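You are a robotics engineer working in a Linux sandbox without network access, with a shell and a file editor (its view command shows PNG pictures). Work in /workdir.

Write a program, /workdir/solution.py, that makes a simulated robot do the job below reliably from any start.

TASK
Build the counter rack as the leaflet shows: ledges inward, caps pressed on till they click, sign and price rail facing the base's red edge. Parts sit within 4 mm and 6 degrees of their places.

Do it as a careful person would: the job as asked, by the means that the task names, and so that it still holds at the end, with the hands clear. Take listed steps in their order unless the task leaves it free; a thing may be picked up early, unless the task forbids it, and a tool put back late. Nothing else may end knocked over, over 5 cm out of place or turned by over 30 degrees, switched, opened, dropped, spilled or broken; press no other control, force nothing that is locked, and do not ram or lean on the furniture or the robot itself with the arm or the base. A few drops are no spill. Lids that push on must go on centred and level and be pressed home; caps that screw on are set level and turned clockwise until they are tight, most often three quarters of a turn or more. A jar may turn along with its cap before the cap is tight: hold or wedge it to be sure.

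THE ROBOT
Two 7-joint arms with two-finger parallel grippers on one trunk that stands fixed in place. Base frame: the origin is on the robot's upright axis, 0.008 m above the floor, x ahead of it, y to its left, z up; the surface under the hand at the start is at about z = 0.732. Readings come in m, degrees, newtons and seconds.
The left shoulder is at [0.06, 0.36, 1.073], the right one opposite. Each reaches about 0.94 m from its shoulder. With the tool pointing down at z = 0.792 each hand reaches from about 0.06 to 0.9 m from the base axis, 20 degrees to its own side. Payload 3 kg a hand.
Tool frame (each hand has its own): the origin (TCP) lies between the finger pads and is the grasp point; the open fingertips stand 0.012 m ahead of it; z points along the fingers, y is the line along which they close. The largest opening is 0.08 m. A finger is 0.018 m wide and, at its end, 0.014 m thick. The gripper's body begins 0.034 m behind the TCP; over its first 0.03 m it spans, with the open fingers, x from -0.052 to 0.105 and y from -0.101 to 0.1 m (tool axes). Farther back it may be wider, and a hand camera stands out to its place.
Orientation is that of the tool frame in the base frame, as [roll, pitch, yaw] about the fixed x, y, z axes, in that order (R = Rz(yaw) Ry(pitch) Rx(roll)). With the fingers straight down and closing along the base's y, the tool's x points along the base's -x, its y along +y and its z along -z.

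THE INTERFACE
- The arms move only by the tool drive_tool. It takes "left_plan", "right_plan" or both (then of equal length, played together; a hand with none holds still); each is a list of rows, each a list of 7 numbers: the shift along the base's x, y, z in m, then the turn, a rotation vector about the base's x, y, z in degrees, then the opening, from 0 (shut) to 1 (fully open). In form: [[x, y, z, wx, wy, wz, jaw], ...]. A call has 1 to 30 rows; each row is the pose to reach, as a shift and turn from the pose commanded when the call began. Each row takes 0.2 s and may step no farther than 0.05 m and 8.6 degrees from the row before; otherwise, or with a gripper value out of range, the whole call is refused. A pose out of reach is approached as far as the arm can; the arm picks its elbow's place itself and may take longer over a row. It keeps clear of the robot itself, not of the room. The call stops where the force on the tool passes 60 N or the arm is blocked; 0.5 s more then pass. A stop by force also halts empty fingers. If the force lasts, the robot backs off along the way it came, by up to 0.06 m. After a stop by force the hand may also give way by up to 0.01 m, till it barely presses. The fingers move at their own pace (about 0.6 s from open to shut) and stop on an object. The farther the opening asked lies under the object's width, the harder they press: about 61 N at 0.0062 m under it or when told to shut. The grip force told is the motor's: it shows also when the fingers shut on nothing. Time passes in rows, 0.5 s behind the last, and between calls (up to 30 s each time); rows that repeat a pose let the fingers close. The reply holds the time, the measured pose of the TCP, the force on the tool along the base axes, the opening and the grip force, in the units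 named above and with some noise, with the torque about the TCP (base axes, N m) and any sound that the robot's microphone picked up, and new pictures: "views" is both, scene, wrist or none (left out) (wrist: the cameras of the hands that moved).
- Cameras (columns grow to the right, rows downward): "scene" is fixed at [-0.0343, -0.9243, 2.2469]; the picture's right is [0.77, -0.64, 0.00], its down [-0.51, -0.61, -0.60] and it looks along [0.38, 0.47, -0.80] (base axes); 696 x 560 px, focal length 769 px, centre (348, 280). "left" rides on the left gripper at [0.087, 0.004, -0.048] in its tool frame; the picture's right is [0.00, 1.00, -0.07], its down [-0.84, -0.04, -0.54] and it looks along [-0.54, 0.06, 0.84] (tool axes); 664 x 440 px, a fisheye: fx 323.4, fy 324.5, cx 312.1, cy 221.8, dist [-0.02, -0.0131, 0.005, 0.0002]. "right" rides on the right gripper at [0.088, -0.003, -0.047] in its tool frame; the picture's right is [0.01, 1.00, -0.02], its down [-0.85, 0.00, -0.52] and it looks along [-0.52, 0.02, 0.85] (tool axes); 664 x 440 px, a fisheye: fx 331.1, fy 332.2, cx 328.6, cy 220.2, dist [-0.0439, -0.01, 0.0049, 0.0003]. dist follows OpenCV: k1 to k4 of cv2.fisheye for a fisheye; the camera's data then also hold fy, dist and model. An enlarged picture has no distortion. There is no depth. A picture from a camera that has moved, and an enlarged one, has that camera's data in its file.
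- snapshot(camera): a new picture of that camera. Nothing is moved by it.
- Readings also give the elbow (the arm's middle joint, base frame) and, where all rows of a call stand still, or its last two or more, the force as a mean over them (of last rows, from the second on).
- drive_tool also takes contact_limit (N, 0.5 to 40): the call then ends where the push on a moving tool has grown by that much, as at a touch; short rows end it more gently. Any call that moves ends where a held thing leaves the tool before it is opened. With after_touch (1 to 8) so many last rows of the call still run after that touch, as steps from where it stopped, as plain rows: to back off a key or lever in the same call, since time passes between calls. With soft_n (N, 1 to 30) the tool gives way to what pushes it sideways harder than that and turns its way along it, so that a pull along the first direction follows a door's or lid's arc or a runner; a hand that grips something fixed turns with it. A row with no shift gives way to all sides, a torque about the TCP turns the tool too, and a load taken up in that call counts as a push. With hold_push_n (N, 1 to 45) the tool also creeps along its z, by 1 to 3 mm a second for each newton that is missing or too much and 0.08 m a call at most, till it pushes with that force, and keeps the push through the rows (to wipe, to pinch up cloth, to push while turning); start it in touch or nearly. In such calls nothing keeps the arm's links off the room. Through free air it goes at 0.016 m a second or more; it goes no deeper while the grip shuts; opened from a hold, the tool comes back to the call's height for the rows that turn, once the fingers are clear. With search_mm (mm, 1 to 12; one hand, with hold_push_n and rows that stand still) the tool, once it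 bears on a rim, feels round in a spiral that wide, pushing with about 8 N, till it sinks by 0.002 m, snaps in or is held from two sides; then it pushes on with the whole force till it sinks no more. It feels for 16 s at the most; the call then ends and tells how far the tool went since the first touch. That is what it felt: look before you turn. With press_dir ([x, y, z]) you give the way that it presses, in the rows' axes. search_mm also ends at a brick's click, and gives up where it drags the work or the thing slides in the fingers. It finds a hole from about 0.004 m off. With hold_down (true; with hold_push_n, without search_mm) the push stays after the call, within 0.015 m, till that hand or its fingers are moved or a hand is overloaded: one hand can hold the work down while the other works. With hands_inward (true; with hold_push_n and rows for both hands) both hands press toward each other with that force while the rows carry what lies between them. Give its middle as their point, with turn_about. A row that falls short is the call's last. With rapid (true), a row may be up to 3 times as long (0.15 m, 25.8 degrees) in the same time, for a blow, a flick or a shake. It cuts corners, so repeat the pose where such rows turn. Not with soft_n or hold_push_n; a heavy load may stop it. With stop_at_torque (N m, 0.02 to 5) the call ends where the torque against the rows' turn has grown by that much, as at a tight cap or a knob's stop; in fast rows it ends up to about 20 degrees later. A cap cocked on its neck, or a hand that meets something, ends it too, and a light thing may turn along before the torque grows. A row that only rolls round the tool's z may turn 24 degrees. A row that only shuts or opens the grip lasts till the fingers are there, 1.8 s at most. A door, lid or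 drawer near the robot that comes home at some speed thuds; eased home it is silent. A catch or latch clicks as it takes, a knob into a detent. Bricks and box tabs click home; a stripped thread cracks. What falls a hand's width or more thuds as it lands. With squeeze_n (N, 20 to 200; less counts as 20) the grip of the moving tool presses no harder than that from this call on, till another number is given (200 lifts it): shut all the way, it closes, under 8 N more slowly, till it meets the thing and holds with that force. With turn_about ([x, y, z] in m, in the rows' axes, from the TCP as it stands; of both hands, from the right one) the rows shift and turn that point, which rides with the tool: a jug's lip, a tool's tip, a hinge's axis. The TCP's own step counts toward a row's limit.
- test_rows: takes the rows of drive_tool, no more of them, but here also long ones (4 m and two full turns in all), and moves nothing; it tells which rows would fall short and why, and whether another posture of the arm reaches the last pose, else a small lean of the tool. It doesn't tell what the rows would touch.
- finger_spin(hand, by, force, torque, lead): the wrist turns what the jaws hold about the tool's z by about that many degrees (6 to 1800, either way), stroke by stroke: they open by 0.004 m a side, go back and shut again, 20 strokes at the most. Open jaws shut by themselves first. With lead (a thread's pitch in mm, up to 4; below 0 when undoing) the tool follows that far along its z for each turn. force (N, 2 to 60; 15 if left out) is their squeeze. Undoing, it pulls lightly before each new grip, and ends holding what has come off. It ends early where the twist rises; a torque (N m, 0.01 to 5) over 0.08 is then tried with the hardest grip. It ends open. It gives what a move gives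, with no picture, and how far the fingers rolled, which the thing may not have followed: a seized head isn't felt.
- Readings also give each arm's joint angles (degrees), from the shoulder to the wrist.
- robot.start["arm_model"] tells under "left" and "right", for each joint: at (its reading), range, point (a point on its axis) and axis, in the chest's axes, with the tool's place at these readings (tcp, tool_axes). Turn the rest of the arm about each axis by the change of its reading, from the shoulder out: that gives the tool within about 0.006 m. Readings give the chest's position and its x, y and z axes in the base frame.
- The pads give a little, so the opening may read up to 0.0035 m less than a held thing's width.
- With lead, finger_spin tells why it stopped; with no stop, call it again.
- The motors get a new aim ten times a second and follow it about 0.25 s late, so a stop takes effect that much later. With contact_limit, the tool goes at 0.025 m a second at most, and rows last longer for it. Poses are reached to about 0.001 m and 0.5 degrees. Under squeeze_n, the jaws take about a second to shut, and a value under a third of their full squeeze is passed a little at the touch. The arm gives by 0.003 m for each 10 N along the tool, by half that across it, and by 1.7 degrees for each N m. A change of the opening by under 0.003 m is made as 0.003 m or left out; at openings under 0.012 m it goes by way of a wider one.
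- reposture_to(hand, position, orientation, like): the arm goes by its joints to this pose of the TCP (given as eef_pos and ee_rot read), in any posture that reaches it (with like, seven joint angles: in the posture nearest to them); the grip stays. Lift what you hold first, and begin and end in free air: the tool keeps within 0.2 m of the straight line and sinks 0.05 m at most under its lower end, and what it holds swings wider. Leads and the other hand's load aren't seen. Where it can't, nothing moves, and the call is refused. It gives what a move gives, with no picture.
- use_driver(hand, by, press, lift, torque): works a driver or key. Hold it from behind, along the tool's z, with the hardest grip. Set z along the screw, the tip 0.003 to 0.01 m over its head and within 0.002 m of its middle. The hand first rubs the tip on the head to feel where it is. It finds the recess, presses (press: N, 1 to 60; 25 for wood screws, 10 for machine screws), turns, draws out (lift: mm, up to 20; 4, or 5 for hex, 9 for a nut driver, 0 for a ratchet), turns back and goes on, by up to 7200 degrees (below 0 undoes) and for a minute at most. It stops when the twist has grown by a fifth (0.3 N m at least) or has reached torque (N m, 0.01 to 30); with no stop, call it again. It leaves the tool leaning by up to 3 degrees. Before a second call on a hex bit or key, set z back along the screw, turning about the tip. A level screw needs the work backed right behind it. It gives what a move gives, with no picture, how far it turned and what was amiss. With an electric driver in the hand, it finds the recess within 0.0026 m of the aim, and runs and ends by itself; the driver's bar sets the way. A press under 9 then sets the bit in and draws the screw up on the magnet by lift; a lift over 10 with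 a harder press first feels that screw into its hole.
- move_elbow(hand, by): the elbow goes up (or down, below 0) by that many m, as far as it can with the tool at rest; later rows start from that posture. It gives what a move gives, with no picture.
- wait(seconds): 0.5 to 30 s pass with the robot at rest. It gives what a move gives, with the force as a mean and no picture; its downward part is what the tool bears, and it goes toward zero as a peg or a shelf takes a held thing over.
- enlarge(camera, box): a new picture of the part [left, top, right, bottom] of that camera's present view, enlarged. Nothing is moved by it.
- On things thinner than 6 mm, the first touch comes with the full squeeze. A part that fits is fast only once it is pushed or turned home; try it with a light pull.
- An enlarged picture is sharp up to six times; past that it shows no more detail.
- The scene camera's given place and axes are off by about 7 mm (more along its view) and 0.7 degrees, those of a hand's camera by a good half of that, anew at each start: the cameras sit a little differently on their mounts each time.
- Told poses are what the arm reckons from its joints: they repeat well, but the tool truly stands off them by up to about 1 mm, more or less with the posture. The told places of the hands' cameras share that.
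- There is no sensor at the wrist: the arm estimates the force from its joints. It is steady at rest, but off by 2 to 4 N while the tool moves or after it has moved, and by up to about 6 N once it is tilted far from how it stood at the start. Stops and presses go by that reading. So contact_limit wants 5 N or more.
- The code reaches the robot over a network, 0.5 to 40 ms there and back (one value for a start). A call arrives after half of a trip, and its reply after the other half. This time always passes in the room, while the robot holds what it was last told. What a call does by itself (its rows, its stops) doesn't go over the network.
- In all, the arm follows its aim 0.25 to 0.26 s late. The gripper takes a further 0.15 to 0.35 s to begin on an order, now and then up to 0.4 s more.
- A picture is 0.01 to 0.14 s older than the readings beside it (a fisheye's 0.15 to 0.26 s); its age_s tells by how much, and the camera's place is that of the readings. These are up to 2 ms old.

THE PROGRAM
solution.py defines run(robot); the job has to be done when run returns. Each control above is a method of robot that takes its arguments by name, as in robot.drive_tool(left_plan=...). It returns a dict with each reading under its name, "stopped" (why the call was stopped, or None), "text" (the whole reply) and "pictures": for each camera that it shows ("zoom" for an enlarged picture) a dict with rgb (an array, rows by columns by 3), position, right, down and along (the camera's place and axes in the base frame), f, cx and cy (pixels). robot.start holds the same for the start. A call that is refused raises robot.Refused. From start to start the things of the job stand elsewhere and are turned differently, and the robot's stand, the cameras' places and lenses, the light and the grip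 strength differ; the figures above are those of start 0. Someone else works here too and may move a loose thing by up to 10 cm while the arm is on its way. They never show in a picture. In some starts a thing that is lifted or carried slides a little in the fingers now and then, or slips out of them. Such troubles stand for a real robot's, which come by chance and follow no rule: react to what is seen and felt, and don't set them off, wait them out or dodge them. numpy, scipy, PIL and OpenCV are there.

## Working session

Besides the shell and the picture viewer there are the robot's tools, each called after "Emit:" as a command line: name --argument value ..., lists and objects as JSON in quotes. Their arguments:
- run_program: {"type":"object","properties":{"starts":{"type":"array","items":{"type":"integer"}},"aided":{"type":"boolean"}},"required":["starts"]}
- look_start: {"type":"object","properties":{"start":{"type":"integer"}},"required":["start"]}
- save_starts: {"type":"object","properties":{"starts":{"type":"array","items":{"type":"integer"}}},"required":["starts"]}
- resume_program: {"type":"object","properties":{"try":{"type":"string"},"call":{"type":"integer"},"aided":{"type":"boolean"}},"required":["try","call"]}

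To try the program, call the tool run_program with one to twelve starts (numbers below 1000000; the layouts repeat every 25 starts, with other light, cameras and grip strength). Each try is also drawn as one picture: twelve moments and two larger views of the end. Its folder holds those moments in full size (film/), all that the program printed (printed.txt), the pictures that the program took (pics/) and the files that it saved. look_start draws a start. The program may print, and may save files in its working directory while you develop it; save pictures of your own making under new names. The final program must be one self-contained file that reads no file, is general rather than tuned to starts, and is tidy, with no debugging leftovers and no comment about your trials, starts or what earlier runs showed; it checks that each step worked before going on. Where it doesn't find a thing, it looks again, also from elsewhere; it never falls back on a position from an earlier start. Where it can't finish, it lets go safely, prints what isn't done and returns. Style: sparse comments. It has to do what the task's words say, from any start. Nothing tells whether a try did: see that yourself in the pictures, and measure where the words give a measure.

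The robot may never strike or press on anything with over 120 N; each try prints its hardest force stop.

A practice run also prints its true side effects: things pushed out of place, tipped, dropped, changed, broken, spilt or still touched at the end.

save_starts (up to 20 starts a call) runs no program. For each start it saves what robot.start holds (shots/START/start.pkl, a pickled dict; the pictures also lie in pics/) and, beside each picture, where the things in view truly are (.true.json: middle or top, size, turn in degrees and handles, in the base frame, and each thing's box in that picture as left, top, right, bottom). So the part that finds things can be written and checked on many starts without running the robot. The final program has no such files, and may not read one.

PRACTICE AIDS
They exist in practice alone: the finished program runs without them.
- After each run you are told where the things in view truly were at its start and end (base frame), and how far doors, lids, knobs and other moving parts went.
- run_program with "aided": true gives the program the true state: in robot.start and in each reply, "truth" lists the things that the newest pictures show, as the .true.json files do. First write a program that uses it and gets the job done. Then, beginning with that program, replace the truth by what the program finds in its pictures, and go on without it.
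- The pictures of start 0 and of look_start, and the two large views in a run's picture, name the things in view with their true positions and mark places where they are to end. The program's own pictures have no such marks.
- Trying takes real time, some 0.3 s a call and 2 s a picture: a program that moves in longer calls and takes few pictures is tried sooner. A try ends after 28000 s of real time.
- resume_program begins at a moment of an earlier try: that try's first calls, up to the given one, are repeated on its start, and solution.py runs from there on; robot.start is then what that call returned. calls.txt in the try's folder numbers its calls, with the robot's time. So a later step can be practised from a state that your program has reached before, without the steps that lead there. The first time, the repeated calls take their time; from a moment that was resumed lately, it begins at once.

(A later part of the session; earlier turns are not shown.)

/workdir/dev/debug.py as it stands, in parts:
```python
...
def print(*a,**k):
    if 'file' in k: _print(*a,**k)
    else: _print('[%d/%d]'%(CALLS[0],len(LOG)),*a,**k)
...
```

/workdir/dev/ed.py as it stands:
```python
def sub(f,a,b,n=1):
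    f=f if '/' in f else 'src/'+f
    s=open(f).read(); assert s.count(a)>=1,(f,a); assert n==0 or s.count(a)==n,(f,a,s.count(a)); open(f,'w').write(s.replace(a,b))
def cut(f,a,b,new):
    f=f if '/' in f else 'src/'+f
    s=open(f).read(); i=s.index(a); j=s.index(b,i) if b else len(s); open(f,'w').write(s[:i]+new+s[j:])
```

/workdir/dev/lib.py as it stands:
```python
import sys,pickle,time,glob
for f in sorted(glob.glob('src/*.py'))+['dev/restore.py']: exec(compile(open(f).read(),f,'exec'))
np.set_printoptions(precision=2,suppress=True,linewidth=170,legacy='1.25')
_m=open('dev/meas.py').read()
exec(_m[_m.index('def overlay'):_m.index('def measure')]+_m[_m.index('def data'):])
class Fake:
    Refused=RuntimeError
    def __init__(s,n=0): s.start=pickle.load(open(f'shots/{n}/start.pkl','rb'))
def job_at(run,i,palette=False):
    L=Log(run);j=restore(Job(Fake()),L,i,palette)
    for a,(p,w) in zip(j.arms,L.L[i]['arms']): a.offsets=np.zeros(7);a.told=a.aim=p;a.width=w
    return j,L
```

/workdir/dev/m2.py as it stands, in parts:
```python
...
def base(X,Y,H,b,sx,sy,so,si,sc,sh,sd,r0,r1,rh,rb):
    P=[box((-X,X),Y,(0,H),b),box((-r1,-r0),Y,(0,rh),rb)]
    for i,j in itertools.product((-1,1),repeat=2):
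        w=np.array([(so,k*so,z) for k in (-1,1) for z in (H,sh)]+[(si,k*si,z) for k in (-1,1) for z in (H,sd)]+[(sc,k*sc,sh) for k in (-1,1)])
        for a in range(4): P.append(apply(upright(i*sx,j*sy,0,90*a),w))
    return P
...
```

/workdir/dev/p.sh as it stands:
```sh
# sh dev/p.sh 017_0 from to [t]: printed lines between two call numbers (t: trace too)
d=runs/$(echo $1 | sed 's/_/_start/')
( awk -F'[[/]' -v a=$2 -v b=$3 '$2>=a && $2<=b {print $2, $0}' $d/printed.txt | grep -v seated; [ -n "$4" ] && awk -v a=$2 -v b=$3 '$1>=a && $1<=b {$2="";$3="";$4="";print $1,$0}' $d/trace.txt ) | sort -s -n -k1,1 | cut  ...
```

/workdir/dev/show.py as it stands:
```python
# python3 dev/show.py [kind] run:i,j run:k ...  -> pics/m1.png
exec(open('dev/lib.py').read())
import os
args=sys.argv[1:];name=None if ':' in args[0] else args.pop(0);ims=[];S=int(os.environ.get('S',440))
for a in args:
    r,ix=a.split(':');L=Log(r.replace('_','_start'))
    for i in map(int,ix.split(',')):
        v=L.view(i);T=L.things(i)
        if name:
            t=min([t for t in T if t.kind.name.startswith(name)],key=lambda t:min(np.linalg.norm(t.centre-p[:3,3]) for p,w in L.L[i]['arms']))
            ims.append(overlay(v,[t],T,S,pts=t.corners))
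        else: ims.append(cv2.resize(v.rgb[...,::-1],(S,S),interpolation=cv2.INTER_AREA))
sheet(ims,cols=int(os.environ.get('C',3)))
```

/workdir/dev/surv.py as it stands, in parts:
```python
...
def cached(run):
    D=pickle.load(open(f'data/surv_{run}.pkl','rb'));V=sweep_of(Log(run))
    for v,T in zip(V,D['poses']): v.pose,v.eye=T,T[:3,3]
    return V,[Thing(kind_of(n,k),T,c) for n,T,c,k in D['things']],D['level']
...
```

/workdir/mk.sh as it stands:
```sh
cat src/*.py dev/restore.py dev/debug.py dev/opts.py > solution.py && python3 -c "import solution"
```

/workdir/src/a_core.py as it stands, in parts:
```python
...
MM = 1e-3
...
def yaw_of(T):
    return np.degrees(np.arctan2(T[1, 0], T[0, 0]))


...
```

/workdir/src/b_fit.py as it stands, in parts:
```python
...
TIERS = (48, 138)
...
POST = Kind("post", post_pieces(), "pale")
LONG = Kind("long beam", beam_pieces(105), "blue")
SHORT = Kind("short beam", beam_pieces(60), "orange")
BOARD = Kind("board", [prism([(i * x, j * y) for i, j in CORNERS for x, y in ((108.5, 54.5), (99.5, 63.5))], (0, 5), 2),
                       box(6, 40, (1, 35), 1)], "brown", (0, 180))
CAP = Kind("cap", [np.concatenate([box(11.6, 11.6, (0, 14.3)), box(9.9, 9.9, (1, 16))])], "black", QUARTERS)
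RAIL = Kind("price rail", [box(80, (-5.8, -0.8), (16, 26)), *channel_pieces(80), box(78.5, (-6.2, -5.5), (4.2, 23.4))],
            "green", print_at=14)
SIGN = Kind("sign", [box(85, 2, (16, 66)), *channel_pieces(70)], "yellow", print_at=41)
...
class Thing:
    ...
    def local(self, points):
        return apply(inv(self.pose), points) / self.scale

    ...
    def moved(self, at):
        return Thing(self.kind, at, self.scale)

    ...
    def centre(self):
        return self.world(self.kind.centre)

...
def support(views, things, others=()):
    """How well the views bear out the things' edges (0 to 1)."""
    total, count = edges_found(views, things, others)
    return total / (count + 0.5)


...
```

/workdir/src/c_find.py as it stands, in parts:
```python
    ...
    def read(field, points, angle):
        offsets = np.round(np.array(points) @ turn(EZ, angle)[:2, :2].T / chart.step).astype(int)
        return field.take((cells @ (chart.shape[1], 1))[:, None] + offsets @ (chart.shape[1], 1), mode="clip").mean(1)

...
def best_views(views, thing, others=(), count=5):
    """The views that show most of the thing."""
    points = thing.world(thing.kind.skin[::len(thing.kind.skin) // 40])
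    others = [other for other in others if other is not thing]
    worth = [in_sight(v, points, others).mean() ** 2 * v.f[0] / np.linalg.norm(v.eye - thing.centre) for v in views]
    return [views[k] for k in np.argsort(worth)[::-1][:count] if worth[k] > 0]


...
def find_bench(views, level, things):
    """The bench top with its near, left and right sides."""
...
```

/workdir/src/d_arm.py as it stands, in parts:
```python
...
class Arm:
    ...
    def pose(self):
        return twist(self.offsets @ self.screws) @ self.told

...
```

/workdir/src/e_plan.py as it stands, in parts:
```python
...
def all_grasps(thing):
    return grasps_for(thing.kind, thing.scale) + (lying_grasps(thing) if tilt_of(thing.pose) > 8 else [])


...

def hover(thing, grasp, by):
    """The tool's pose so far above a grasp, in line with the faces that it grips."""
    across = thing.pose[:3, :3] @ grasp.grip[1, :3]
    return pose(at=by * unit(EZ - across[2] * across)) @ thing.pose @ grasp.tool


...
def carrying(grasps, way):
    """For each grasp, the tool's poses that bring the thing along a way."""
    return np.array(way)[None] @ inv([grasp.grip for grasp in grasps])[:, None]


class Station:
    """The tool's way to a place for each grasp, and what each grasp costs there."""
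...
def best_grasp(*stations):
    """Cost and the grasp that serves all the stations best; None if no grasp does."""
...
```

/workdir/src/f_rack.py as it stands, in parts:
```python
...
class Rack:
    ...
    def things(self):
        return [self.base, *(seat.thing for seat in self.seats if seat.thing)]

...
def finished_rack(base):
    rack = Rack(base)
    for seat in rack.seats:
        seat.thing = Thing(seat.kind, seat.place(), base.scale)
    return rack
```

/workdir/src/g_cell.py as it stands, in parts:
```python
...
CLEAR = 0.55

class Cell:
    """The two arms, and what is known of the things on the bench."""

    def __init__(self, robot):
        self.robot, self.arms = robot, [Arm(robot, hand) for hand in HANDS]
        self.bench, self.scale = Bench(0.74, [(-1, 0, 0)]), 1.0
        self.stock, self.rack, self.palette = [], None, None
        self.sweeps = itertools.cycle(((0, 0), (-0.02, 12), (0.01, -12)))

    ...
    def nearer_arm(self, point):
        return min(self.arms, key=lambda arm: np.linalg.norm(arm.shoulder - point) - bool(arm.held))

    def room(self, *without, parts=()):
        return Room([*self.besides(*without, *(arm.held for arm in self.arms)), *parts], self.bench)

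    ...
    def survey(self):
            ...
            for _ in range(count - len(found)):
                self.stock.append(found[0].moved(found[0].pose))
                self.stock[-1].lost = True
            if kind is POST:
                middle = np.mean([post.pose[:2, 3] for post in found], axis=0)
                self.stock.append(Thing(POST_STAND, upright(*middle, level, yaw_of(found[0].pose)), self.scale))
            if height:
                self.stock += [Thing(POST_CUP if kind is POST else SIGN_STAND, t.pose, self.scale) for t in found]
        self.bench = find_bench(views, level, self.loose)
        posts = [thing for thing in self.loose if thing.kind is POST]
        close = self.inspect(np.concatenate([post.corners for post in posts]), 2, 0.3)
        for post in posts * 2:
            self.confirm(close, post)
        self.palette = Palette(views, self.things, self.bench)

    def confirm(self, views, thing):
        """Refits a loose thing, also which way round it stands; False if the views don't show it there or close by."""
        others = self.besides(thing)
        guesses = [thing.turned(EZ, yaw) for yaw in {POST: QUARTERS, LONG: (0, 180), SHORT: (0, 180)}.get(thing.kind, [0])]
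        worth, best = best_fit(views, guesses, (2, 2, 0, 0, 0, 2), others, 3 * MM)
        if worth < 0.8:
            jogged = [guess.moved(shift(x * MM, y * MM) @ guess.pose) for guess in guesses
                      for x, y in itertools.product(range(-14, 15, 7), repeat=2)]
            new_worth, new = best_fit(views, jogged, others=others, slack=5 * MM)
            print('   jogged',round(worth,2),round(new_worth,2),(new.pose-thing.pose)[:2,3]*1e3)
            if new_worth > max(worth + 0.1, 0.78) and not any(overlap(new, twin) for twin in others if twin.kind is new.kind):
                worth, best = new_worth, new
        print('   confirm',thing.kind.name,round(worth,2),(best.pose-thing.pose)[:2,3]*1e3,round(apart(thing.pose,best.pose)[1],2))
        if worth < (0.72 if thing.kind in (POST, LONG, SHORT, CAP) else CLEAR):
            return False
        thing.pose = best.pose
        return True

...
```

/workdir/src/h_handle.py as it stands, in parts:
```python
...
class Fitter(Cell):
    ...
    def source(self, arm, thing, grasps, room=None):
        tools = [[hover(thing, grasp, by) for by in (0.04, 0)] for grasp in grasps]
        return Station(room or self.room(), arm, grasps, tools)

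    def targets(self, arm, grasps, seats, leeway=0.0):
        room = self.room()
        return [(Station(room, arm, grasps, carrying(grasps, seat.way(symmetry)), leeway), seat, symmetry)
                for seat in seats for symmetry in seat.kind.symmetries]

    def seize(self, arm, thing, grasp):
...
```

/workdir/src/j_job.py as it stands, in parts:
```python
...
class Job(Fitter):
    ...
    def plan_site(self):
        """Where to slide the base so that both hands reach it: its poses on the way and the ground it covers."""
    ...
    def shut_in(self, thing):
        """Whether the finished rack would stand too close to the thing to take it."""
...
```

```bash
cd /workdir && export OMP_NUM_THREADS=1 && cat > /tmp/e.py <<'E'
exec(open('dev/lib.py').read())
j,L=job_at('018_36',42)
j.sited=False
way,ground=j.plan_site();base=j.rack.base
j.planned=finished_rack(base.moved(way[-1])).things[:-2]
print([T[:2,3] for T in way],j.scale,yaw_of(base.pose))
for t in j.loose:
    if t.kind is CAP:
        arm=j.nearer_arm(t.centre);gr=all_grasps(t)
        built_in=[j.rack.base,*(p for p in j.things if p.kind is POST)]
        print(t.centre,yaw_of(t.pose),j.planned[0].local(t.centre)*1e3,[best_grasp(j.source(arm,t,gr,j.room(*built_in,parts=p)))[0] for p in ([],j.planned)],j.shut_in(t))
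j,L=job_at('018_36',315)
for t in j.loose: print(t.kind.name,t.centre,j.rack.base.local(t.centre)*1e3)
print(j.rack.base.pose[:2,3],yaw_of(j.rack.base.pose))
for i in range(42,315,12): b=L.things(i)[0];print(i,b.pose[:2,3]*1e3,round(yaw_of(b.pose),1))
E
python3 /tmp/e.py
```

```text
[array([ 0.77, -0.05]), array([ 0.65, -0.05]), array([ 0.65, -0.05])] 1.011291009240331 3.478249357175431
[ 0.72 -0.42  0.76] 142.64344763694535 [  47.59 -372.76    7.83] [0.0, 0.0] False
[ 0.69 -0.37  0.76] 170.22479474746257 [  21.09 -320.96    7.83] [0.010807252489030361, 0.010807252489030361] False
[ 0.52 -0.73  0.76] 174.53945679065873 [-173.08 -661.95    7.83] [0.0009623495222388782, 0.0009623495222388782] False
[ 0.66 -0.24  0.76] 166.67960024880972 [   0.59 -184.4     7.83] [0.0, 1.5513033161035235] False
cap [ 0.55 -0.17  0.76] [-111.32 -112.48    7.78]
price rail [0.88 0.22 0.78] [246.06 254.4   30.75]
sign [0.93 0.24 0.8 ] [289.29 266.49  48.84]
[ 0.65 -0.05] 3.4295047322876973
42 [767.29 -49.64] 3.5
54 [650.67 -50.28] 3.5
66 [650.42 -50.77] 3.4
78 [650.43 -50.63] 3.3
90 [650.48 -50.57] 3.3
102 [650.78 -50.91] 3.4
114 [650.55 -50.75] 3.4
126 [650.25 -50.37] 3.5
138 [650.42 -50.64] 3.5
150 [650.42 -50.64] 3.5
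162 [650.42 -50.64] 3.5
174 [650.42 -50.64] 3.5
186 [650.42 -50.64] 3.5
198 [650.73 -50.52] 3.4
210 [650.26 -50.34] 3.2
222 [650.11 -50.48] 3.3
234 [650.36 -50.81] 3.2
246 [650.31 -50.28] 3.4
258 [651.01 -50.73] 3.4
270 [651.01 -50.73] 3.4
282 [650.96 -50.02] 3.3
294 [650.99 -50.  ] 3.4
306 [650.76 -50.65] 3.4
```

```bash
cd /workdir && export OMP_NUM_THREADS=1 && cat dev/surv.py; cat data/surveys.txt | tr '\n' ' '; sh dev/p.sh 018_36 640 865 | head -60
```

```text
# python3 dev/surv.py run... : offline survey on logged sweeps, compared with truth
exec(open('dev/lib.py').read())
import io,os
NAMES={'shelf board':BOARD,'yellow header sign':SIGN,'green price rail':RAIL,'counter rack base':BASE,'long beam':LONG,'short beam':SHORT,'rack post':POST}
def sweep_of(L):
    n=next((i for i,e in enumerate(L.L) if 'sweep' not in e['by'] or (i and e['view']['hand']=='left' and L.L[i-1]['view']['hand']=='right')),len(L.L))
    V=[L.view(i) for i in range(n)]
    for v in V: v.correct(np.eye(4))
    return V
def truth_of(L):
    T=[]
    for c,ts in sorted(L.truth.items()):
        if c>80: break
        for t in (ts['things'] if isinstance(ts,dict) else ts):
            if t['name'] in NAMES and not any(t['name']==u['name'] and np.allclose(t['centre'],u['centre'],atol=.004) for u in T): T.append(t)
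    return T
def offline(run):
    L=Log(run);V=sweep_of(L);j=Job(Fake());j.sweep=lambda:V;j.inspect=lambda p,*a:best_views(V,next(t for t in j.loose if t.kind is POST),count=3)
    t0=time.process_time();out=io.StringIO()
    try:
        with contextlib.redirect_stdout(out): j.survey()
        err=''
    except Trouble as e: err=str(e)
    miss=[]
    for t in truth_of(L):
        d=min([np.linalg.norm((u.corners.min(0)+u.corners.max(0))[:2]/2-t['centre'][:2]) for u in j.things if u.kind is NAMES[t['name']]],default=1)
        if d>.007: miss.append((t['name'],round(d*1e3)))
    print(run,'%.0fs'%(time.process_time()-t0),err,'scale %.3f'%j.scale,'lost',[t.kind.name for t in j.lost],'miss',miss if not err else len(miss),'bench',j.bench.sides[:,2].round(3),' '.join(l.split()[1][:2]+l.split()[-1][1:] for l in out.getvalue().split('\n') if 'located' in l and float(l.split()[-1])<.8),flush=True)
    if not err and not j.lost and not miss: pickle.dump(dict(poses=[v.pose for v in V],level=j.bench.level,things=[(t.kind.name,t.pose,t.scale,len(t.kind.skin)) for t in j.things]),open(f'data/surv_{run}.pkl','wb'))
    return j,V,L
def cached(run):
    D=pickle.load(open(f'data/surv_{run}.pkl','rb'));V=sweep_of(Log(run))
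    for v,T in zip(V,D['poses']): v.pose,v.eye=T,T[:3,3]
    return V,[Thing(kind_of(n,k),T,c) for n,T,c,k in D['things']],D['level']
if __name__=='__main__' and 'surv' in sys.argv[0]:
    for r in sys.argv[1:]: offline(r)
017_0 017_10 017_2 017_3 017_5 017_6 017_9 018_26 018_27 018_29 018_32 018_33 018_36 026_110 026_111 026_129 026_132 026_133 026_134 026_152 026_156 026_157 026_176 [644/134]    jogged 0.36 0.46 [-4.65 -0.27]
[644/134]    confirm short beam 0.36 [-0.09 -1.09] 0.68
[644/134] Setback: a short beam is not where it was
[665/138]    hunt short beam 0.70 -0.58 [ 0.85 -0.31  0.75] 123 low -8.2
[733/158]    hunt short beam 0.84 0.54 [ 0.84 -0.3   0.76] 2 low -1.6
[744/161]    hunt short beam 0.82 0.57 [ 0.84 -0.3   0.76] 0 low -0.5
[744/161]    confirm long beam 0.9 [-0.   -0.22] 0.01
[744/161]    confirm long beam 0.88 [ 0.11 -0.01] 0.0
[744/161]    confirm long beam 0.92 [-0.44  1.21] 1.0
[744/161]    confirm long beam 0.97 [-0.05 -0.15] 0.02
[744/161]    confirm short beam 0.94 [0.25 1.62] 179.82
[744/161]    confirm short beam 0.9 [-0.17  1.2 ] 179.68
[744/161]    confirm short beam 0.94 [ 0.29 -0.34] 0.02
[744/161]    jogged 0.67 0.69 [-0.05 -0.25]
[744/161]    confirm board 0.67 [0.8  0.57] 0.35
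[744/161]    jogged 0.72 0.72 [-0.19 -0.18]
[744/161]    confirm board 0.72 [-0.19 -0.18] 0.02
[744/161]    confirm cap 0.97 [-0.45 -0.16] 0.04
[744/161]    confirm cap 0.97 [-0.55 -0.31] 0.04
[744/161]    jogged 0.32 0.62 [-5.97  0.54]
[744/161]    confirm cap 0.32 [0.63 0.08] 0.34
[744/161]    confirm cap 0.95 [-0.25 -0.01] 0.47
[744/161]    confirm price rail 0.85 [-0.05 -0.1 ] 0.05
[744/161]    jogged 0.66 0.69 [-3.87 -1.31]
[744/161]    confirm sign 0.66 [-4.04 -0.52] 0.43
[759/165]    hunt cap 0.36 -0.22 [ 0.51 -0.77  0.8 ] 52 low 40.4
[769/168]    hunt cap 0.37 -0.37 [ 0.52 -0.81  0.76] 101 low -0.6
[839/188]    hunt cap 0.90 -0.06 [ 0.55 -0.17  0.76] 1 low -0.2
[849/191]    hunt cap 0.90 0.32 [ 0.55 -0.17  0.76] 2 low -0.5
[849/191]    confirm long beam 0.94 [0.16 0.32] 0.02
[849/191]    confirm long beam 0.93 [0.1  0.26] 0.01
[849/191]    confirm long beam 0.94 [0.05 0.2 ] 0.02
[849/191]    confirm long beam 0.96 [0.05 0.26] 0.01
[849/191]    confirm short beam 0.94 [-0.07  0.1 ] 0.05
[849/191]    confirm short beam 0.92 [0.33 0.17] 0.07
[849/191]    jogged 0.78 0.78 [-0.36 -0.06]
[849/191]    confirm short beam 0.78 [-0.33 -0.06] 0.19
[849/191]    confirm short beam 0.94 [ 0.22 -0.05] 0.0
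[849/191]    jogged 0.73 0.73 [-0.52 -0.61]
[849/191]    confirm board 0.73 [-0.52 -0.61] 0.1
[849/191]    jogged 0.73 0.73 [0.14 0.17]
[849/191]    confirm board 0.73 [0.14 0.17] 0.02
[849/191]    confirm cap 0.95 [0.12 0.27] 0.09
[849/191]    confirm cap 0.95 [0.1  0.23] 0.18
[849/191]    confirm cap 0.9 [0.02 0.17] 0.03
[849/191]    confirm price rail 0.86 [-0.    0.22] 0.1
[849/191]    jogged 0.68 0.74 [4.21 1.11]
[849/191]    confirm sign 0.68 [0.17 0.3 ] 0.17
[863/195]    rack 0.84 [ 0.28 -0.15] 0.1
[863/195]    costs [[2.3, 2.3], [2.7, 2.7], [4.0, 3.8], [3.3, 3.0]]
[863/195] take short beam right [ 0.77 -0.34  0.76] 0 [-37.49   0.    25.56] [-0.42  0.   -0.91]
```

```bash
cd /workdir && export OMP_NUM_THREADS=1 && cat > /tmp/e.py <<'E'
exec(open('dev/surv.py').read())
for r in open('data/surveys.txt').read().split():
    try: V,T,level=cached(r)
    except Exception as e: print(r,e);continue
    print(r,[(tuple((t.centre[:2]*100).round().astype(int)),round(support(best_views(V,t,T),[t],T),2)) for t in T if t.kind is CAP])
E
python3 /tmp/e.py; cat src/c_find.py
```

```text
017_0 [((66, -44), 0.98), ((66, -32), 0.98), ((63, -39), 0.99), ((65, -24), 0.99)]
017_10 [((68, -32), 0.99), ((69, -42), 0.98), ((71, -22), 0.99), ((70, -27), 0.99)]
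017_2 [((57, -11), 0.99), ((67, -19), 0.99), ((75, -38), 0.99), ((69, -26), 0.98)]
017_3 [((71, -17), 0.98), ((65, -18), 0.97), ((68, -26), 0.95), ((63, -35), 0.98)]
017_5 [((73, -25), 0.96), ((72, -33), 0.93), ((72, -12), 0.96), ((71, -18), 0.94)]
017_6 [((70, -26), 0.98), ((74, -20), 0.99), ((74, -16), 0.98), ((71, -35), 0.98)]
017_9 [((70, -31), 0.99), ((71, -25), 0.99), ((69, -21), 0.99), ((72, -36), 0.99)]
018_26 [((70, -19), 0.99), ((73, -24), 0.96), ((75, -31), 0.99), ((67, -11), 0.95)]
018_27 [((75, -38), 0.98), ((67, -19), 0.99), ((69, -26), 0.99), ((57, -11), 0.96)]
018_29 [((70, -38), 0.99), ((69, -21), 0.98), ((75, -27), 0.99), ((62, -12), 0.99)]
018_32 [((68, -45), 0.98), ((66, -15), 0.98), ((71, -22), 0.98), ((69, -35), 0.99)]
018_33 [((71, -36), 0.98), ((67, -34), 0.98), ((67, -28), 0.98), ((60, -19), 0.98)]
018_36 [((69, -37), 0.97), ((72, -42), 0.95), ((66, -24), 0.94), ((55, -17), 0.98)]
026_110 [((68, -32), 0.99), ((70, -27), 0.99), ((69, -42), 0.98), ((71, -22), 0.99)]
026_111 [((69, -37), 0.98), ((72, -42), 0.96), ((66, -24), 0.98), ((55, -17), 0.97)]
026_129 [((69, -21), 0.98), ((70, -38), 0.97), ((75, -27), 0.99), ((62, -12), 0.98)]
026_132 [((69, -35), 0.99), ((66, -15), 0.99), ((71, -22), 0.99), ((68, -45), 0.97)]
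026_133 [((71, -36), 0.97), ((67, -34), 0.98), ((67, -28), 0.98), ((60, -19), 0.98)]
026_134 [((70, -31), 0.97), ((69, -21), 0.99), ((71, -25), 0.99), ((72, -36), 0.99)]
026_152 [((67, -19), 0.98), ((75, -38), 0.97), ((69, -26), 0.99), ((57, -11), 0.98)]
026_156 [((74, -20), 0.99), ((70, -26), 0.99), ((71, -35), 0.99), ((74, -16), 0.98)]
026_157 [((68, -45), 0.98), ((71, -22), 0.98), ((66, -15), 0.98), ((69, -35), 0.99)]
026_176 [((70, -19), 0.98), ((73, -24), 0.97), ((75, -31), 0.99), ((67, -11), 0.95)]


# ---------------------------------------------------------------- finding things

def ramp(value, none, full):
    return np.clip((value - none) / (full - none), 0, 1)


def tint_map(view, tint):
    """How well each pixel has the tint, from 0 to 255."""
    if tint not in view.cache:
        colour = log_colour(cv2.GaussianBlur(view.rgb, (0, 0), 0.7))
        red, blue, light = np.moveaxis(colour, -1, 0)
        redder, bluer, lighter = np.moveaxis(colour - wood_colour(colour[::6, ::6]), -1, 0)
        neutral = ramp(np.abs(red), 0.35, 0.2) * ramp(np.abs(blue), 0.45, 0.28)
        view.cache[tint] = np.uint8(255 * {
            "red": lambda: ramp(red, 0.45, 0.7) * ramp(redder, 0.25, 0.5),
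            "orange": lambda: ramp(redder - 0.4 * bluer, 0.1, 0.27) * ramp(redder, -0.03, 0.1),
            "yellow": lambda: ramp(bluer, -0.12, -0.4) * ramp(redder, 0.4, 0.2),
            "green": lambda: ramp(red, 0, -0.3) * ramp(blue, 0.1, -0.1),
            "blue": lambda: ramp(blue - red, 0.15, 0.45) * ramp(blue, 0.05, 0.2),
            "black": lambda: neutral * ramp(lighter, -0.15, -0.45),
            "pale": lambda: neutral * ramp(lighter, -0.4, -0.05),
            "brown": lambda: ramp(red - blue, 0.2, 0.35) * ramp(red - blue, 1.9, 1.6),
        }[tint]())
        if tint in ("green", "yellow"):
            view.cache[tint] = cv2.dilate(view.cache[tint], np.ones((int(view.f[0] / 200) * 2 + 1,) * 2))
    return view.cache[tint]


def tint_field(chart, views, z, tint):
    """The share of the views that show the tint at each place of a level."""
    laid = [chart.draw(view, z, tint_map(view, tint)) for view in views]
    return sum(image * valid / 255 for image, valid in laid) / np.maximum(sum(valid * 1.0 for _, valid in laid), 1)


def edge_field(chart, views, z):
    """Edges that the views agree on at a level, as complex numbers with twice their normal's angle."""
    total, count = 0, 0
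    for view in views:
        sigma = 0.4 * chart.step * view.f[0] / max(view.eye[2] - z, 0.1)
        image, valid = chart.draw(view, z, cv2.GaussianBlur(toned(view) / np.float32(100), (0, 0), sigma))
        dx, dy = cv2.Sobel(image, -1, 0, 1), cv2.Sobel(image, -1, 1, 0)
        edges = ((dx + 1j * dy) ** 2).sum(-1)
        valid = ndimage.binary_erosion(valid)
        total, count = total + valid * edges / (np.abs(edges) + 90 ** 2), count + valid * 1.0
    return ndimage.gaussian_filter(total / np.maximum(count, min(len(views), 2)), 0.6)


def rectangles(chart, views, z, size, tint, count):
    """The likeliest places of a level rectangle with this tint, each with its score."""
    member, edges = tint_field(chart, views, z, tint), edge_field(chart, views, z)
    if min(size) > 0.04:
        member = member * ramp(ndimage.uniform_filter(np.abs(edges), 5), 0.2, 0.0)
    half = np.array(size) / 2
    spread = [np.linspace(-k, k, int(np.clip(k / (4 * MM), 1, 7)) * 2 + 1)[1::2] for k in half]
    core = np.array(list(itertools.product(spread[0], spread[1][::3])))
    sides = [[(k, side * half[1]) for k in spread[0]] for side in (-1, 1)]
    sides += [[(side * half[0], k) for k in spread[1]] for side in (-1, 1)]
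    weights = np.repeat(np.sqrt(half) * (-1, 1), 2) / (2 * np.sqrt(half).sum())
    cells = np.argwhere(ndimage.maximum_filter(member, 3 + int(min(half) / chart.step)) > 0.35)
    cells = cells[(cells % (1 + (min(size) > 0.04)) == 0).all(1)]
    score, best = np.zeros(len(cells)), np.zeros(len(cells))

    def read(field, points, angle):
        offsets = np.round(np.array(points) @ turn(EZ, angle)[:2, :2].T / chart.step).astype(int)
        return field.take((cells @ (chart.shape[1], 1))[:, None] + offsets @ (chart.shape[1], 1), mode="clip").mean(1)

    for angle in np.arange(0, 180, np.degrees(1.5 * chart.step / max(half))):
        outline = sum(w * read(edges, side, angle) for w, side in zip(weights, sides))
        value = (0.1 + (outline * np.exp(-2j * np.radians(angle))).real) * read(member, core, angle) ** 2
        best[value > score], score = angle, np.maximum(score, value)
    found = []
    while len(found) < count and score.max(initial=0) > 0.03:
        k = np.argmax(score)
        T = upright(*chart.place(cells[k, ::-1]), 0, best[k])
        found.append((score[k], T))
        score[np.all(np.abs((cells - cells[k]) * chart.step @ T[:2, :2]) < half + 6 * MM, axis=1)] = 0
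    return found


def print_vote(view, thing, others):
    front, faces = unit(thing.middle - view.eye) @ thing.pose[:3, 1], thing.kind.pieces[0][:, 1]
    y = faces.min() if front > 0 else faces.max()
    line = thing.world([(x, y, thing.kind.print_at * MM) for x in np.linspace(-0.06, 0.06, 80)])
    seen = in_sight(view, line, others)
    if seen.sum() <= 40 or abs(front) < 0.25:
        return 0.0
    shade = np.log(sample(view.rgb, view.project(line[seen]))[:, 1] + 12.0)
    return front * (2 * ramp(np.percentile(np.abs(shade[2:] - shade[:-2]), 70), 0.04, 0.11) - 1)


def hollow_vote(view, cap, others):
    inward = unit(cap.centre - view.eye) @ cap.pose[:3, 2]
    end = cap.world([np.array([x, y, 16 * (inward < 0)]) * MM for x, y in itertools.product(range(-7, 8), repeat=2)])
    if abs(inward) < 0.3 or not in_sight(view, end, others).all():
        return 0.0
    dark, light = np.percentile(sample(toned(view), view.project(end)).mean(1), (5, 95))
    return inward * (2 * ramp(light / dark, 1.08, 1.26) - 1)


def faces_right(views, thing, others=()):
    """False if the views show the thing's print, or a cap's hollow, on the side that should be plain."""
    vote = {CAP: hollow_vote, RAIL: print_vote, SIGN: print_vote}.get(thing.kind)
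    return not vote or sum(vote(view, thing, [other for other in others if other is not thing]) for view in views) >= 0


def best_views(views, thing, others=(), count=5):
    """The views that show most of the thing."""
    points = thing.world(thing.kind.skin[::len(thing.kind.skin) // 40])
    others = [other for other in others if other is not thing]
    worth = [in_sight(v, points, others).mean() ** 2 * v.f[0] / np.linalg.norm(v.eye - thing.centre) for v in views]
    return [views[k] for k in np.argsort(worth)[::-1][:count] if worth[k] > 0]


def overlap(a, b):
    if np.linalg.norm(a.centre - b.centre) > a.radius + b.radius:
        return False
    return (b.kind.gaps(b.local(a.world(a.kind.skin))) < 1.5 * MM).mean() > 0.25


def likeliest(views, guesses, others):
    """The support of the guess with most evidence for it, and that guess."""
    if not guesses:
        return 0.0, None
    total, count = np.transpose([edges_found(views, [guess], others) for guess in guesses])
    k = np.argmax(total - 0.55 * count)
    return total[k] / (count[k] + 0.5), guesses[k]


def best_fit(views, guesses, freedom=LEVEL, others=(), slack=4 * MM, about=None):
    for guess in guesses:
        fit_pose(views, guess, freedom, others, slack, about)
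    return likeliest(views, guesses, others)


def locate(chart, views, kind, scale, level, count=1, others=(), least=0.55):
    """Up to `count` things of a kind that stand upright on a level."""
    main = kind.pieces[0] * scale
    size, rest = np.ptp(main, axis=0)[:2], shift(*-main.mean(0)[:2], level)
    yaws = QUARTERS[::1 if np.ptp(size) < MM else 2]
    found, tries = [], 0
    for score, T in rectangles(chart, views, level + main[:, 2].max(), size, kind.tint, count + 20):
        if tries > count + 5 or len(found) == count and found[-1][0] > score * (0.95 - 0.8 * least):
            break
        known = [*others, *(thing for _, thing in found)]
        guesses = [Thing(kind, T @ turn(EZ, yaw) @ rest, scale) for yaw in yaws[:len(yaws) // len(kind.symmetries)]]
        if any(overlap(guesses[0], other) for other in known):
            continue
        near, tries = best_views(views, guesses[0], known), tries + 1
        jogged = [guess.moved(T @ shift(x * MM, y * MM) @ inv(T) @ guess.pose) for guess in guesses
                  for x, y in ((0, 0), (7, 0), (-7, 0), (0, 4), (0, -4))]
        for guess in jogged:
            fit_pose(near, guess, others=known)
        worth, thing = likeliest(near, [guess for guess in jogged if faces_right(views, guess, known)], known)
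        print('   located',kind.name,round(score,2),T[:2,3],round(worth,2))
        if worth > least and not any(overlap(thing, other) for other in known):
            found = sorted([*found, (score * (worth - 0.8 * least), thing)], key=first, reverse=True)[:count]
    return [thing for _, thing in found]


def size_up(views, base, level):
    """Fits the base's place and the scale that all parts share."""
    for slack in (10 * MM, 2 * MM):
        T, scale = upright(*base.pose[:2, 3], level, yaw_of(base.pose)), base.scale

        def arrange(x):
            base.pose, base.scale = T @ twist([x[0], x[1], 0, 0, 0, x[2]]), scale + x[3]

        fit(best_views(views, base, count=8), [base], arrange, (0.01, 0.01, 0.1, 0.05), slack=slack)


def find_leaflet(views, base):
    """The leaflet's board behind the base, from the near edge of its paper."""
    level = base.pose[2, 3]
    chart = Chart((base.corners[:, 0].max() + 0.01, -0.6), (1.15, 0.6), 2 * MM)
    paper = ndimage.binary_closing(tint_field(chart, views, level + 8 * MM, "pale") > 0.55, iterations=2)
    labels, _ = ndimage.label(ndimage.binary_opening(paper, iterations=2))
    patch = chart.xy[labels == 1 + np.argmax(np.bincount(labels.ravel(), minlength=2)[1:])]
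    if len(patch) < 1500:
        return []
    outline = cv2.approxPolyDP(cv2.convexHull(np.float32(patch)), 5 * MM, True)[:, 0]
    edge = max(outline - np.roll(outline, -1, 0), key=lambda d: d[1])
    frame = upright(0, 0, level, np.degrees(np.arctan2(-edge[0], edge[1])))
    x, y = (patch @ frame[:2, :2]).T
    y = y[x < x.min() + 0.03]
    foot = frame @ shift(x.min() - 4 * MM, (y.min() + y.max()) / 2)
    return [Thing(LEAFLET, foot @ turn(EY, 20), np.array([1, np.ptp(y) / 0.41, 1]))]


def find_bench(views, level, things):
    """The bench top with its near, left and right sides."""
    chart = Chart((0.36, -0.9), (0.85, 0.9), 3 * MM)
    edges = edge_field(chart, views, level)
    used = np.concatenate([thing.corners[:, :2] for thing in things])

    def side(yaw):
        normal = turn(EZ, yaw)[:2, 0]
        start = (used @ normal).max() + 3 * MM
        bins = np.clip((chart.xy @ normal - start) / chart.step + 1, 0, 130).astype(int)
        strength = ndimage.mean((edges * np.exp(-2j * np.radians(yaw))).real, bins, np.arange(1, bins.max() - 1))
        strength[np.bincount(bins.ravel())[1:-2] < 120] = 0
        return strength.max(), [*normal, start + chart.step * np.argmax(strength > 0.5 * strength.max())]

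    yaw = max(np.arange(168, 192, 0.4), key=lambda yaw: side(yaw)[0])
    return Bench(level, [side(yaw + k)[1] for k in (0, 90, -90)])
```

```bash
cd /workdir && export OMP_NUM_THREADS=1 && W=170 sh dev/p.sh 018_36 310 372 t | grep -v "wait" | head -90; S=400 C=4 python3 dev/show.py post 018_36:66,67,68,69,70,71,72,73
```

```text
[310/65]    rack 0.86 [-0.26 -0.49] 0.1
[310/65]    costs [[0.4, 2.2, 1.3]]
[310/65] take post left [0.6  0.08 0.77] 90 [ 11.87   0.03 112.6 ] [-1. -0.  0.]
311    right [0.5171, -0.3622, 1.0567] [-0.1, 0.3, -0.1] 0.08
312    right [0.3798, -0.5505, 1.1003] [-0.2, 0.0, 0.1] 0.08
313    left [0.4482, 0.402, 1.0065] [-0.5, 1.2, 3.2] 0.0796
314    left [0.5165, 0.2531, 0.9135] [-0.4, 2.3, 1.7] 0.0796
315    left [0.5852, 0.1036, 0.8205] [-2.0, 1.3, 1.8] 0.0796
316    left [0.5849, 0.1041, 0.8206] [-1.9, 1.0, 2.0] 0.0796
[317/66]    confirm post 0.84 [-0.19  0.05] 0.03
318    left [0.5846, 0.1045, 0.8043] [0.5, 0.8, 1.3] 0.0265
319    left [0.5846, 0.1045, 0.8052] [-0.1, 1.6, 1.0] 0.0265
320    left [0.5854, 0.1039, 0.8051] [-0.9, 1.1, 1.3] 0.0265
321    left [0.5849, 0.1036, 0.7809] [-0.1, 2.1, 1.0] 0.0265
[322/66]    width 17.3 18.3
322    left [0.5849, 0.1037, 0.7809] [-0.2, 2.2, 1.1] 0.0173
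323    left [0.585, 0.104, 0.8156] [0.3, 0.7, 0.6] 0.0173
324    left [0.5851, 0.104, 0.8156] [0.3, 0.7, 0.6] 0.0173
[325/67]    grip 0.88 [0.88] [ 0.33  0.06 -0.15] [-0.04  0.24  0.08]
[325/67] mount post 2 left
326    left [0.6365, -0.0082, 0.874] [0.5, 0.0, 0.2] 0.0173
327    left [0.6361, -0.0087, 0.8741] [0.8, -0.5, 0.3] 0.0173 left hand out of reach, approached as far as the arm can: row 1
328    left [0.6879, -0.1206, 0.9323] [-2.2, 0.0, 0.8] 0.0173
329    left [0.6877, -0.1211, 0.9323] [-0.4, 0.8, 0.9] 0.0173 left hand out of reach, approached as far as the arm can: row 1
330    left [0.7275, -0.1509, 0.9319] [-0.4, 1.7, -0.2] 0.0173
331    left [0.7275, -0.1512, 0.9321] [-1.8, 0.8, 1.6] 0.0173 left hand out of reach, approached as far as the arm can: row 1
332    right [0.3839, -0.41, 1.1337] [0.1, -0.7, -0.6] 0.08
333    right [0.3881, -0.2696, 1.1668] [-0.6, -1.1, -0.1] 0.08
334    right [0.3881, -0.2696, 1.1668] [-0.7, -1.1, 0.0] 0.08
[336/69]    track 0.77 0.64 [0.78 0.61] 0.25 0.05
[336/69]    grip 0.82 [0.93 0.69] [-0.17  0.02  0.41] [0.04 0.05 0.04]
337    left [0.7279, -0.1499, 0.9319] [-0.6, 0.6, 0.8] 0.0173
338    left [0.7276, -0.1505, 0.9329] [-1.2, -1.0, -1.0] 0.0173
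[339/69]    leg 0 [-0.41  0.21 -0.31] [ 0.09  0.1  -0.01] [-0.1  0.2  1.1]
339    left [0.7278, -0.1508, 0.9088] [-0.1, 0.2, 1.1] 0.0173
340    left [0.7279, -0.1507, 0.9091] [-0.1, 0.1, 1.2] 0.0173
[342/71]    track 0.78 0.62 [-0.07  0.02] 0.01 0.06
[342/71]    grip 0.82 [0.92 0.7 ] [ 0.41 -0.2  -0.2 ] [ 0.04  0.03 -0.1 ]
343    left [0.7279, -0.1507, 0.9091] [-0.2, 0.2, 1.3] 0.0173
[344/71]    touch 1 0 [-2.4  2.4  0.6] [ 0.65  0.1  25.68]
344    left [0.7282, -0.1507, 0.8984] [-2.4, 2.4, 0.6] 0.0173 stopped in row 5 (left hand): the force on the tool changed by as much as was asked; the commanded pose now 
[345/71]    leg 1 [-0.54  0.46  0.3 ] [0.1  0.09 0.13] [-0.8 -0.4  0.7]
345    left [0.7273, -0.1512, 0.873] [-0.8, -0.4, 0.7] 0.0173
346    left [0.727, -0.1512, 0.8731] [-1.6, -0.2, 2.3] 0.0254
347    left [0.727, -0.1509, 0.9329] [-1.2, -0.1, 1.0] 0.0254
348    left [0.7268, -0.1513, 0.9337] [-1.6, -0.8, 1.4] 0.0254
[350/73] Setback: the post 2 may not sit right
351    left [0.6402, 0.0246, 0.9757] [-0.1, 0.0, 0.5] 0.0254
[352/73]   HEARD ['heard: thud, thud']
352    left [0.5533, 0.2, 1.0174] [-0.5, -0.9, 2.8] 0.0254 heard: thud, thud
353    left [0.4664, 0.3742, 1.0595] [1.0, -1.2, 0.9] 0.0254
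354    left [0.3793, 0.5495, 1.1012] [-0.1, 0.3, 0.4] 0.0254
355    left [0.3795, 0.5492, 1.1011] [0.0, 0.2, 0.4] 0.0254 left hand out of reach, approached as far as the arm can: row 1
356    right [0.509, -0.1685, 1.1086] [-0.7, -0.9, -1.4] 0.08
357    right [0.6291, -0.0674, 1.0504] [0.1, -2.0, 0.9] 0.08
358    right [0.629, -0.0677, 1.0506] [0.1, -1.9, 0.8] 0.08 right hand out of reach, approached as far as the arm can: row 1
359    right [0.629, -0.0676, 1.0506] [0.0, -1.9, 0.8] 0.08
361    right [0.5866, -0.0081, 1.0388] [-0.9, 0.0, -0.9] 0.08
362    right [0.5868, -0.0083, 1.0387] [-0.8, 0.0, -1.0] 0.08
364    right [0.6556, -0.0382, 1.0385] [-1.2, 0.8, -0.9] 0.08
365    right [0.6556, -0.0383, 1.0384] [-1.3, 0.7, -0.6] 0.08 right hand out of reach, approached as far as the arm can: row 1
366    right [0.7253, -0.0683, 1.0383] [-0.5, -0.3, -0.6] 0.08
367    right [0.7241, -0.0682, 1.0381] [0.6, -0.7, -0.6] 0.08 right hand out of reach, approached as far as the arm can: row 1
368    right [0.7243, -0.0683, 1.0381] [0.8, -0.6, -0.6] 0.08
370    right [0.696, -0.1656, 1.0123] [-0.9, 0.6, -1.3] 0.08
371    right [0.696, -0.1657, 1.0125] [-0.8, 0.6, -1.1] 0.08
[372/77]    rack 0.67 [-0.69 -0.48] 0.2
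[372/77] Setback: the post 2 does not sit right
```

View /workdir/pics/m1.png

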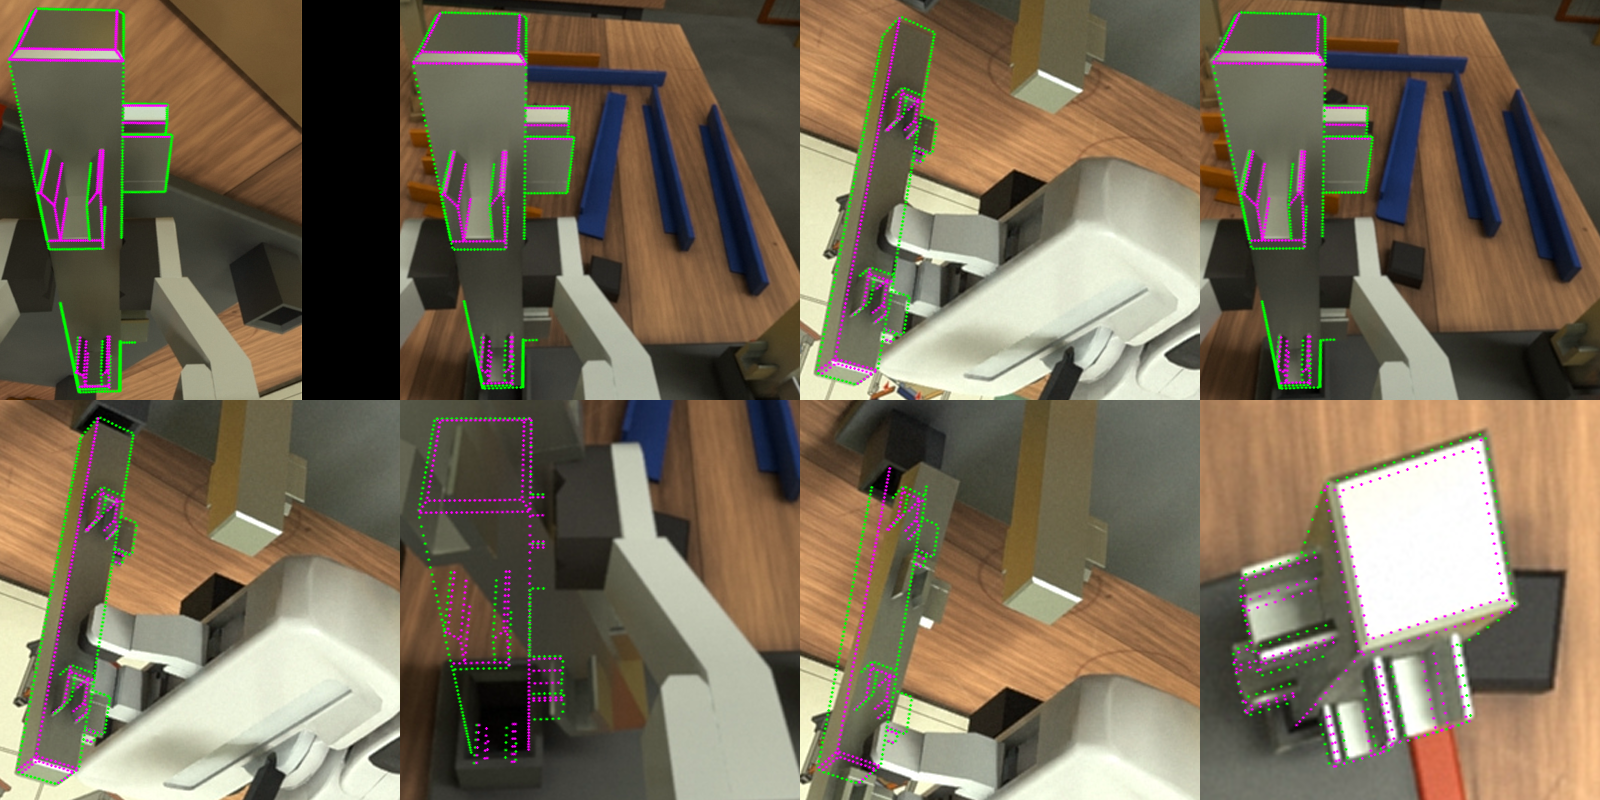

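```bash
cd /workdir && export OMP_NUM_THREADS=1 && grep -n "TIERS" src/b_fit.py | head -3 && cat > /tmp/e.py <<'E'
exec(open('dev/ed.py').read())
sub('src/e_plan.py','''def hover(thing''','''def undercuts(kind, grasp):
    """Whether a finger lies under a part of the upright thing, so that the hand can't leave it upward."""
    return abs(grasp.grip[1, 2]) > 0.5 or kind is POST and grasp.tool[2, 3] < (TIERS[1] + 3) * MM


def hover(thing''')
sub('src/h_handle.py','''        room = self.room()
        return [(Station(room, arm, grasps, carrying(grasps, seat.way(symmetry)), leeway), seat, symmetry)
                for seat in seats for symmetry in seat.kind.symmetries]
''','''        room, barred = self.room(), [undercuts(seats[0].kind, grasp) for grasp in grasps]
        for seat, symmetry in itertools.product(seats, seats[0].kind.symmetries):
            target = Station(room, arm, grasps, carrying(grasps, seat.way(symmetry)), leeway)
            target.effort[np.flatnonzero(barred)] = np.inf
            yield target, seat, symmetry
''')
sub('src/g_cell.py','''        self.bench = find_bench(views, level, self.loose)
''','''        for thing in self.loose:
            thing.lost = support(best_views(views, thing, self.things), [thing], self.things) < clearness(thing.kind)
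        self.bench = find_bench(views, level, self.loose)
''')
sub('src/g_cell.py','''(0.72 if thing.kind in (POST, LONG, SHORT, CAP) else CLEAR)''','''clearness(thing.kind)''')
sub('src/g_cell.py','''class Cell:''','''def clearness(kind):
    """The support from which a loose thing of this kind counts as seen."""
    return 0.72 if kind in (POST, LONG, SHORT, CAP) else CLEAR


class Cell:''')
E
python3 /tmp/e.py; grep -n "self.targets" src/*.py; cat > /tmp/e2.py <<'E'
exec(open('dev/surv.py').read())
for r in open('data/surveys.txt').read().split():
    V,T,level=cached(r)
    print(r,[(K.name[:5],round(min(support(best_views(V,t,T),[t],T) for t in T if t.kind is K),2)) for K in (POST,LONG,SHORT,BOARD,CAP,RAIL,SIGN)])
E
python3 /tmp/e2.py
```

```text
118:    for z in TIERS:
145:TIERS = (48, 138)
src/h_handle.py:214:        cost, grasp = min((best_grasp(target, meeting) for target, _, _ in self.targets(taker, grasps, seats)), key=first)
src/j_job.py:160:            for target, seat, _ in self.targets(arm, grasps, seats):
src/j_job.py:192:                                        in self.targets(arm, [arm.hold], seats, 1.2 * MM)), key=first)
src/j_job.py:205:        targets = [target for taker in self.arms for target, _, _ in self.targets(taker, grasps, seats)]
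017_0 [('post', 0.84), ('long ', 0.92), ('short', 0.88), ('board', 0.84), ('cap', 0.98), ('price', 0.83), ('sign', 0.78)]
017_10 [('post', 0.88), ('long ', 0.95), ('short', 0.91), ('board', 0.75), ('cap', 0.98), ('price', 0.85), ('sign', 0.81)]
017_2 [('post', 0.89), ('long ', 0.93), ('short', 0.93), ('board', 0.81), ('cap', 0.98), ('price', 0.9), ('sign', 0.83)]
017_3 [('post', 0.88), ('long ', 0.87), ('short', 0.91), ('board', 0.86), ('cap', 0.95), ('price', 0.83), ('sign', 0.9)]
017_5 [('post', 0.84), ('long ', 0.92), ('short', 0.9), ('board', 0.9), ('cap', 0.93), ('price', 0.95), ('sign', 0.98)]
017_6 [('post', 0.86), ('long ', 0.91), ('short', 0.9), ('board', 0.78), ('cap', 0.98), ('price', 0.8), ('sign', 0.9)]
017_9 [('post', 0.86), ('long ', 0.96), ('short', 0.88), ('board', 0.88), ('cap', 0.99), ('price', 0.93), ('sign', 0.86)]
018_26 [('post', 0.84), ('long ', 0.9), ('short', 0.9), ('board', 0.85), ('cap', 0.95), ('price', 0.93), ('sign', 0.96)]
018_27 [('post', 0.82), ('long ', 0.84), ('short', 0.92), ('board', 0.75), ('cap', 0.96), ('price', 0.86), ('sign', 0.89)]
018_29 [('post', 0.83), ('long ', 0.87), ('short', 0.94), ('board', 0.82), ('cap', 0.98), ('price', 0.85), ('sign', 0.85)]
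018_32 [('post', 0.88), ('long ', 0.94), ('short', 0.92), ('board', 0.87), ('cap', 0.98), ('price', 0.81), ('sign', 0.81)]
018_33 [('post', 0.89), ('long ', 0.93), ('short', 0.94), ('board', 0.91), ('cap', 0.98), ('price', 0.96), ('sign', 0.8)]
018_36 [('post', 0.87), ('long ', 0.94), ('short', 0.85), ('board', 0.71), ('cap', 0.94), ('price', 0.84), ('sign', 0.77)]
026_110 [('post', 0.89), ('long ', 0.94), ('short', 0.9), ('board', 0.86), ('cap', 0.98), ('price', 0.86), ('sign', 0.9)]
026_111 [('post', 0.86), ('long ', 0.97), ('short', 0.89), ('board', 0.85), ('cap', 0.96), ('price', 0.94), ('sign', 0.94)]
026_129 [('post', 0.81), ('long ', 0.86), ('short', 0.77), ('board', 0.87), ('cap', 0.97), ('price', 0.87), ('sign', 0.91)]
026_132 [('post', 0.85), ('long ', 0.91), ('short', 0.87), ('board', 0.87), ('cap', 0.97), ('price', 0.85), ('sign', 0.96)]
026_133 [('post', 0.87), ('long ', 0.85), ('short', 0.91), ('board', 0.88), ('cap', 0.97), ('price', 0.95), ('sign', 0.96)]
026_134 [('post', 0.85), ('long ', 0.94), ('short', 0.88), ('board', 0.72), ('cap', 0.97), ('price', 0.88), ('sign', 0.82)]
026_152 [('post', 0.86), ('long ', 0.95), ('short', 0.9), ('board', 0.85), ('cap', 0.97), ('price', 0.93), ('sign', 0.94)]
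026_156 [('post', 0.88), ('long ', 0.92), ('short', 0.96), ('board', 0.74), ('cap', 0.98), ('price', 0.8), ('sign', 0.88)]
026_157 [('post', 0.88), ('long ', 0.95), ('short', 0.93), ('board', 0.78), ('cap', 0.98), ('price', 0.88), ('sign', 0.9)]
026_176 [('post', 0.86), ('long ', 0.91), ('short', 0.86), ('board', 0.79), ('cap', 0.95), ('price', 0.93), ('sign', 0.84)]
```

```bash
cd /workdir && sh mk.sh && python3 -c "import ast;ast.parse(open('solution.py').read())" && cat dev/opts.py
```

```text
(no output)
```

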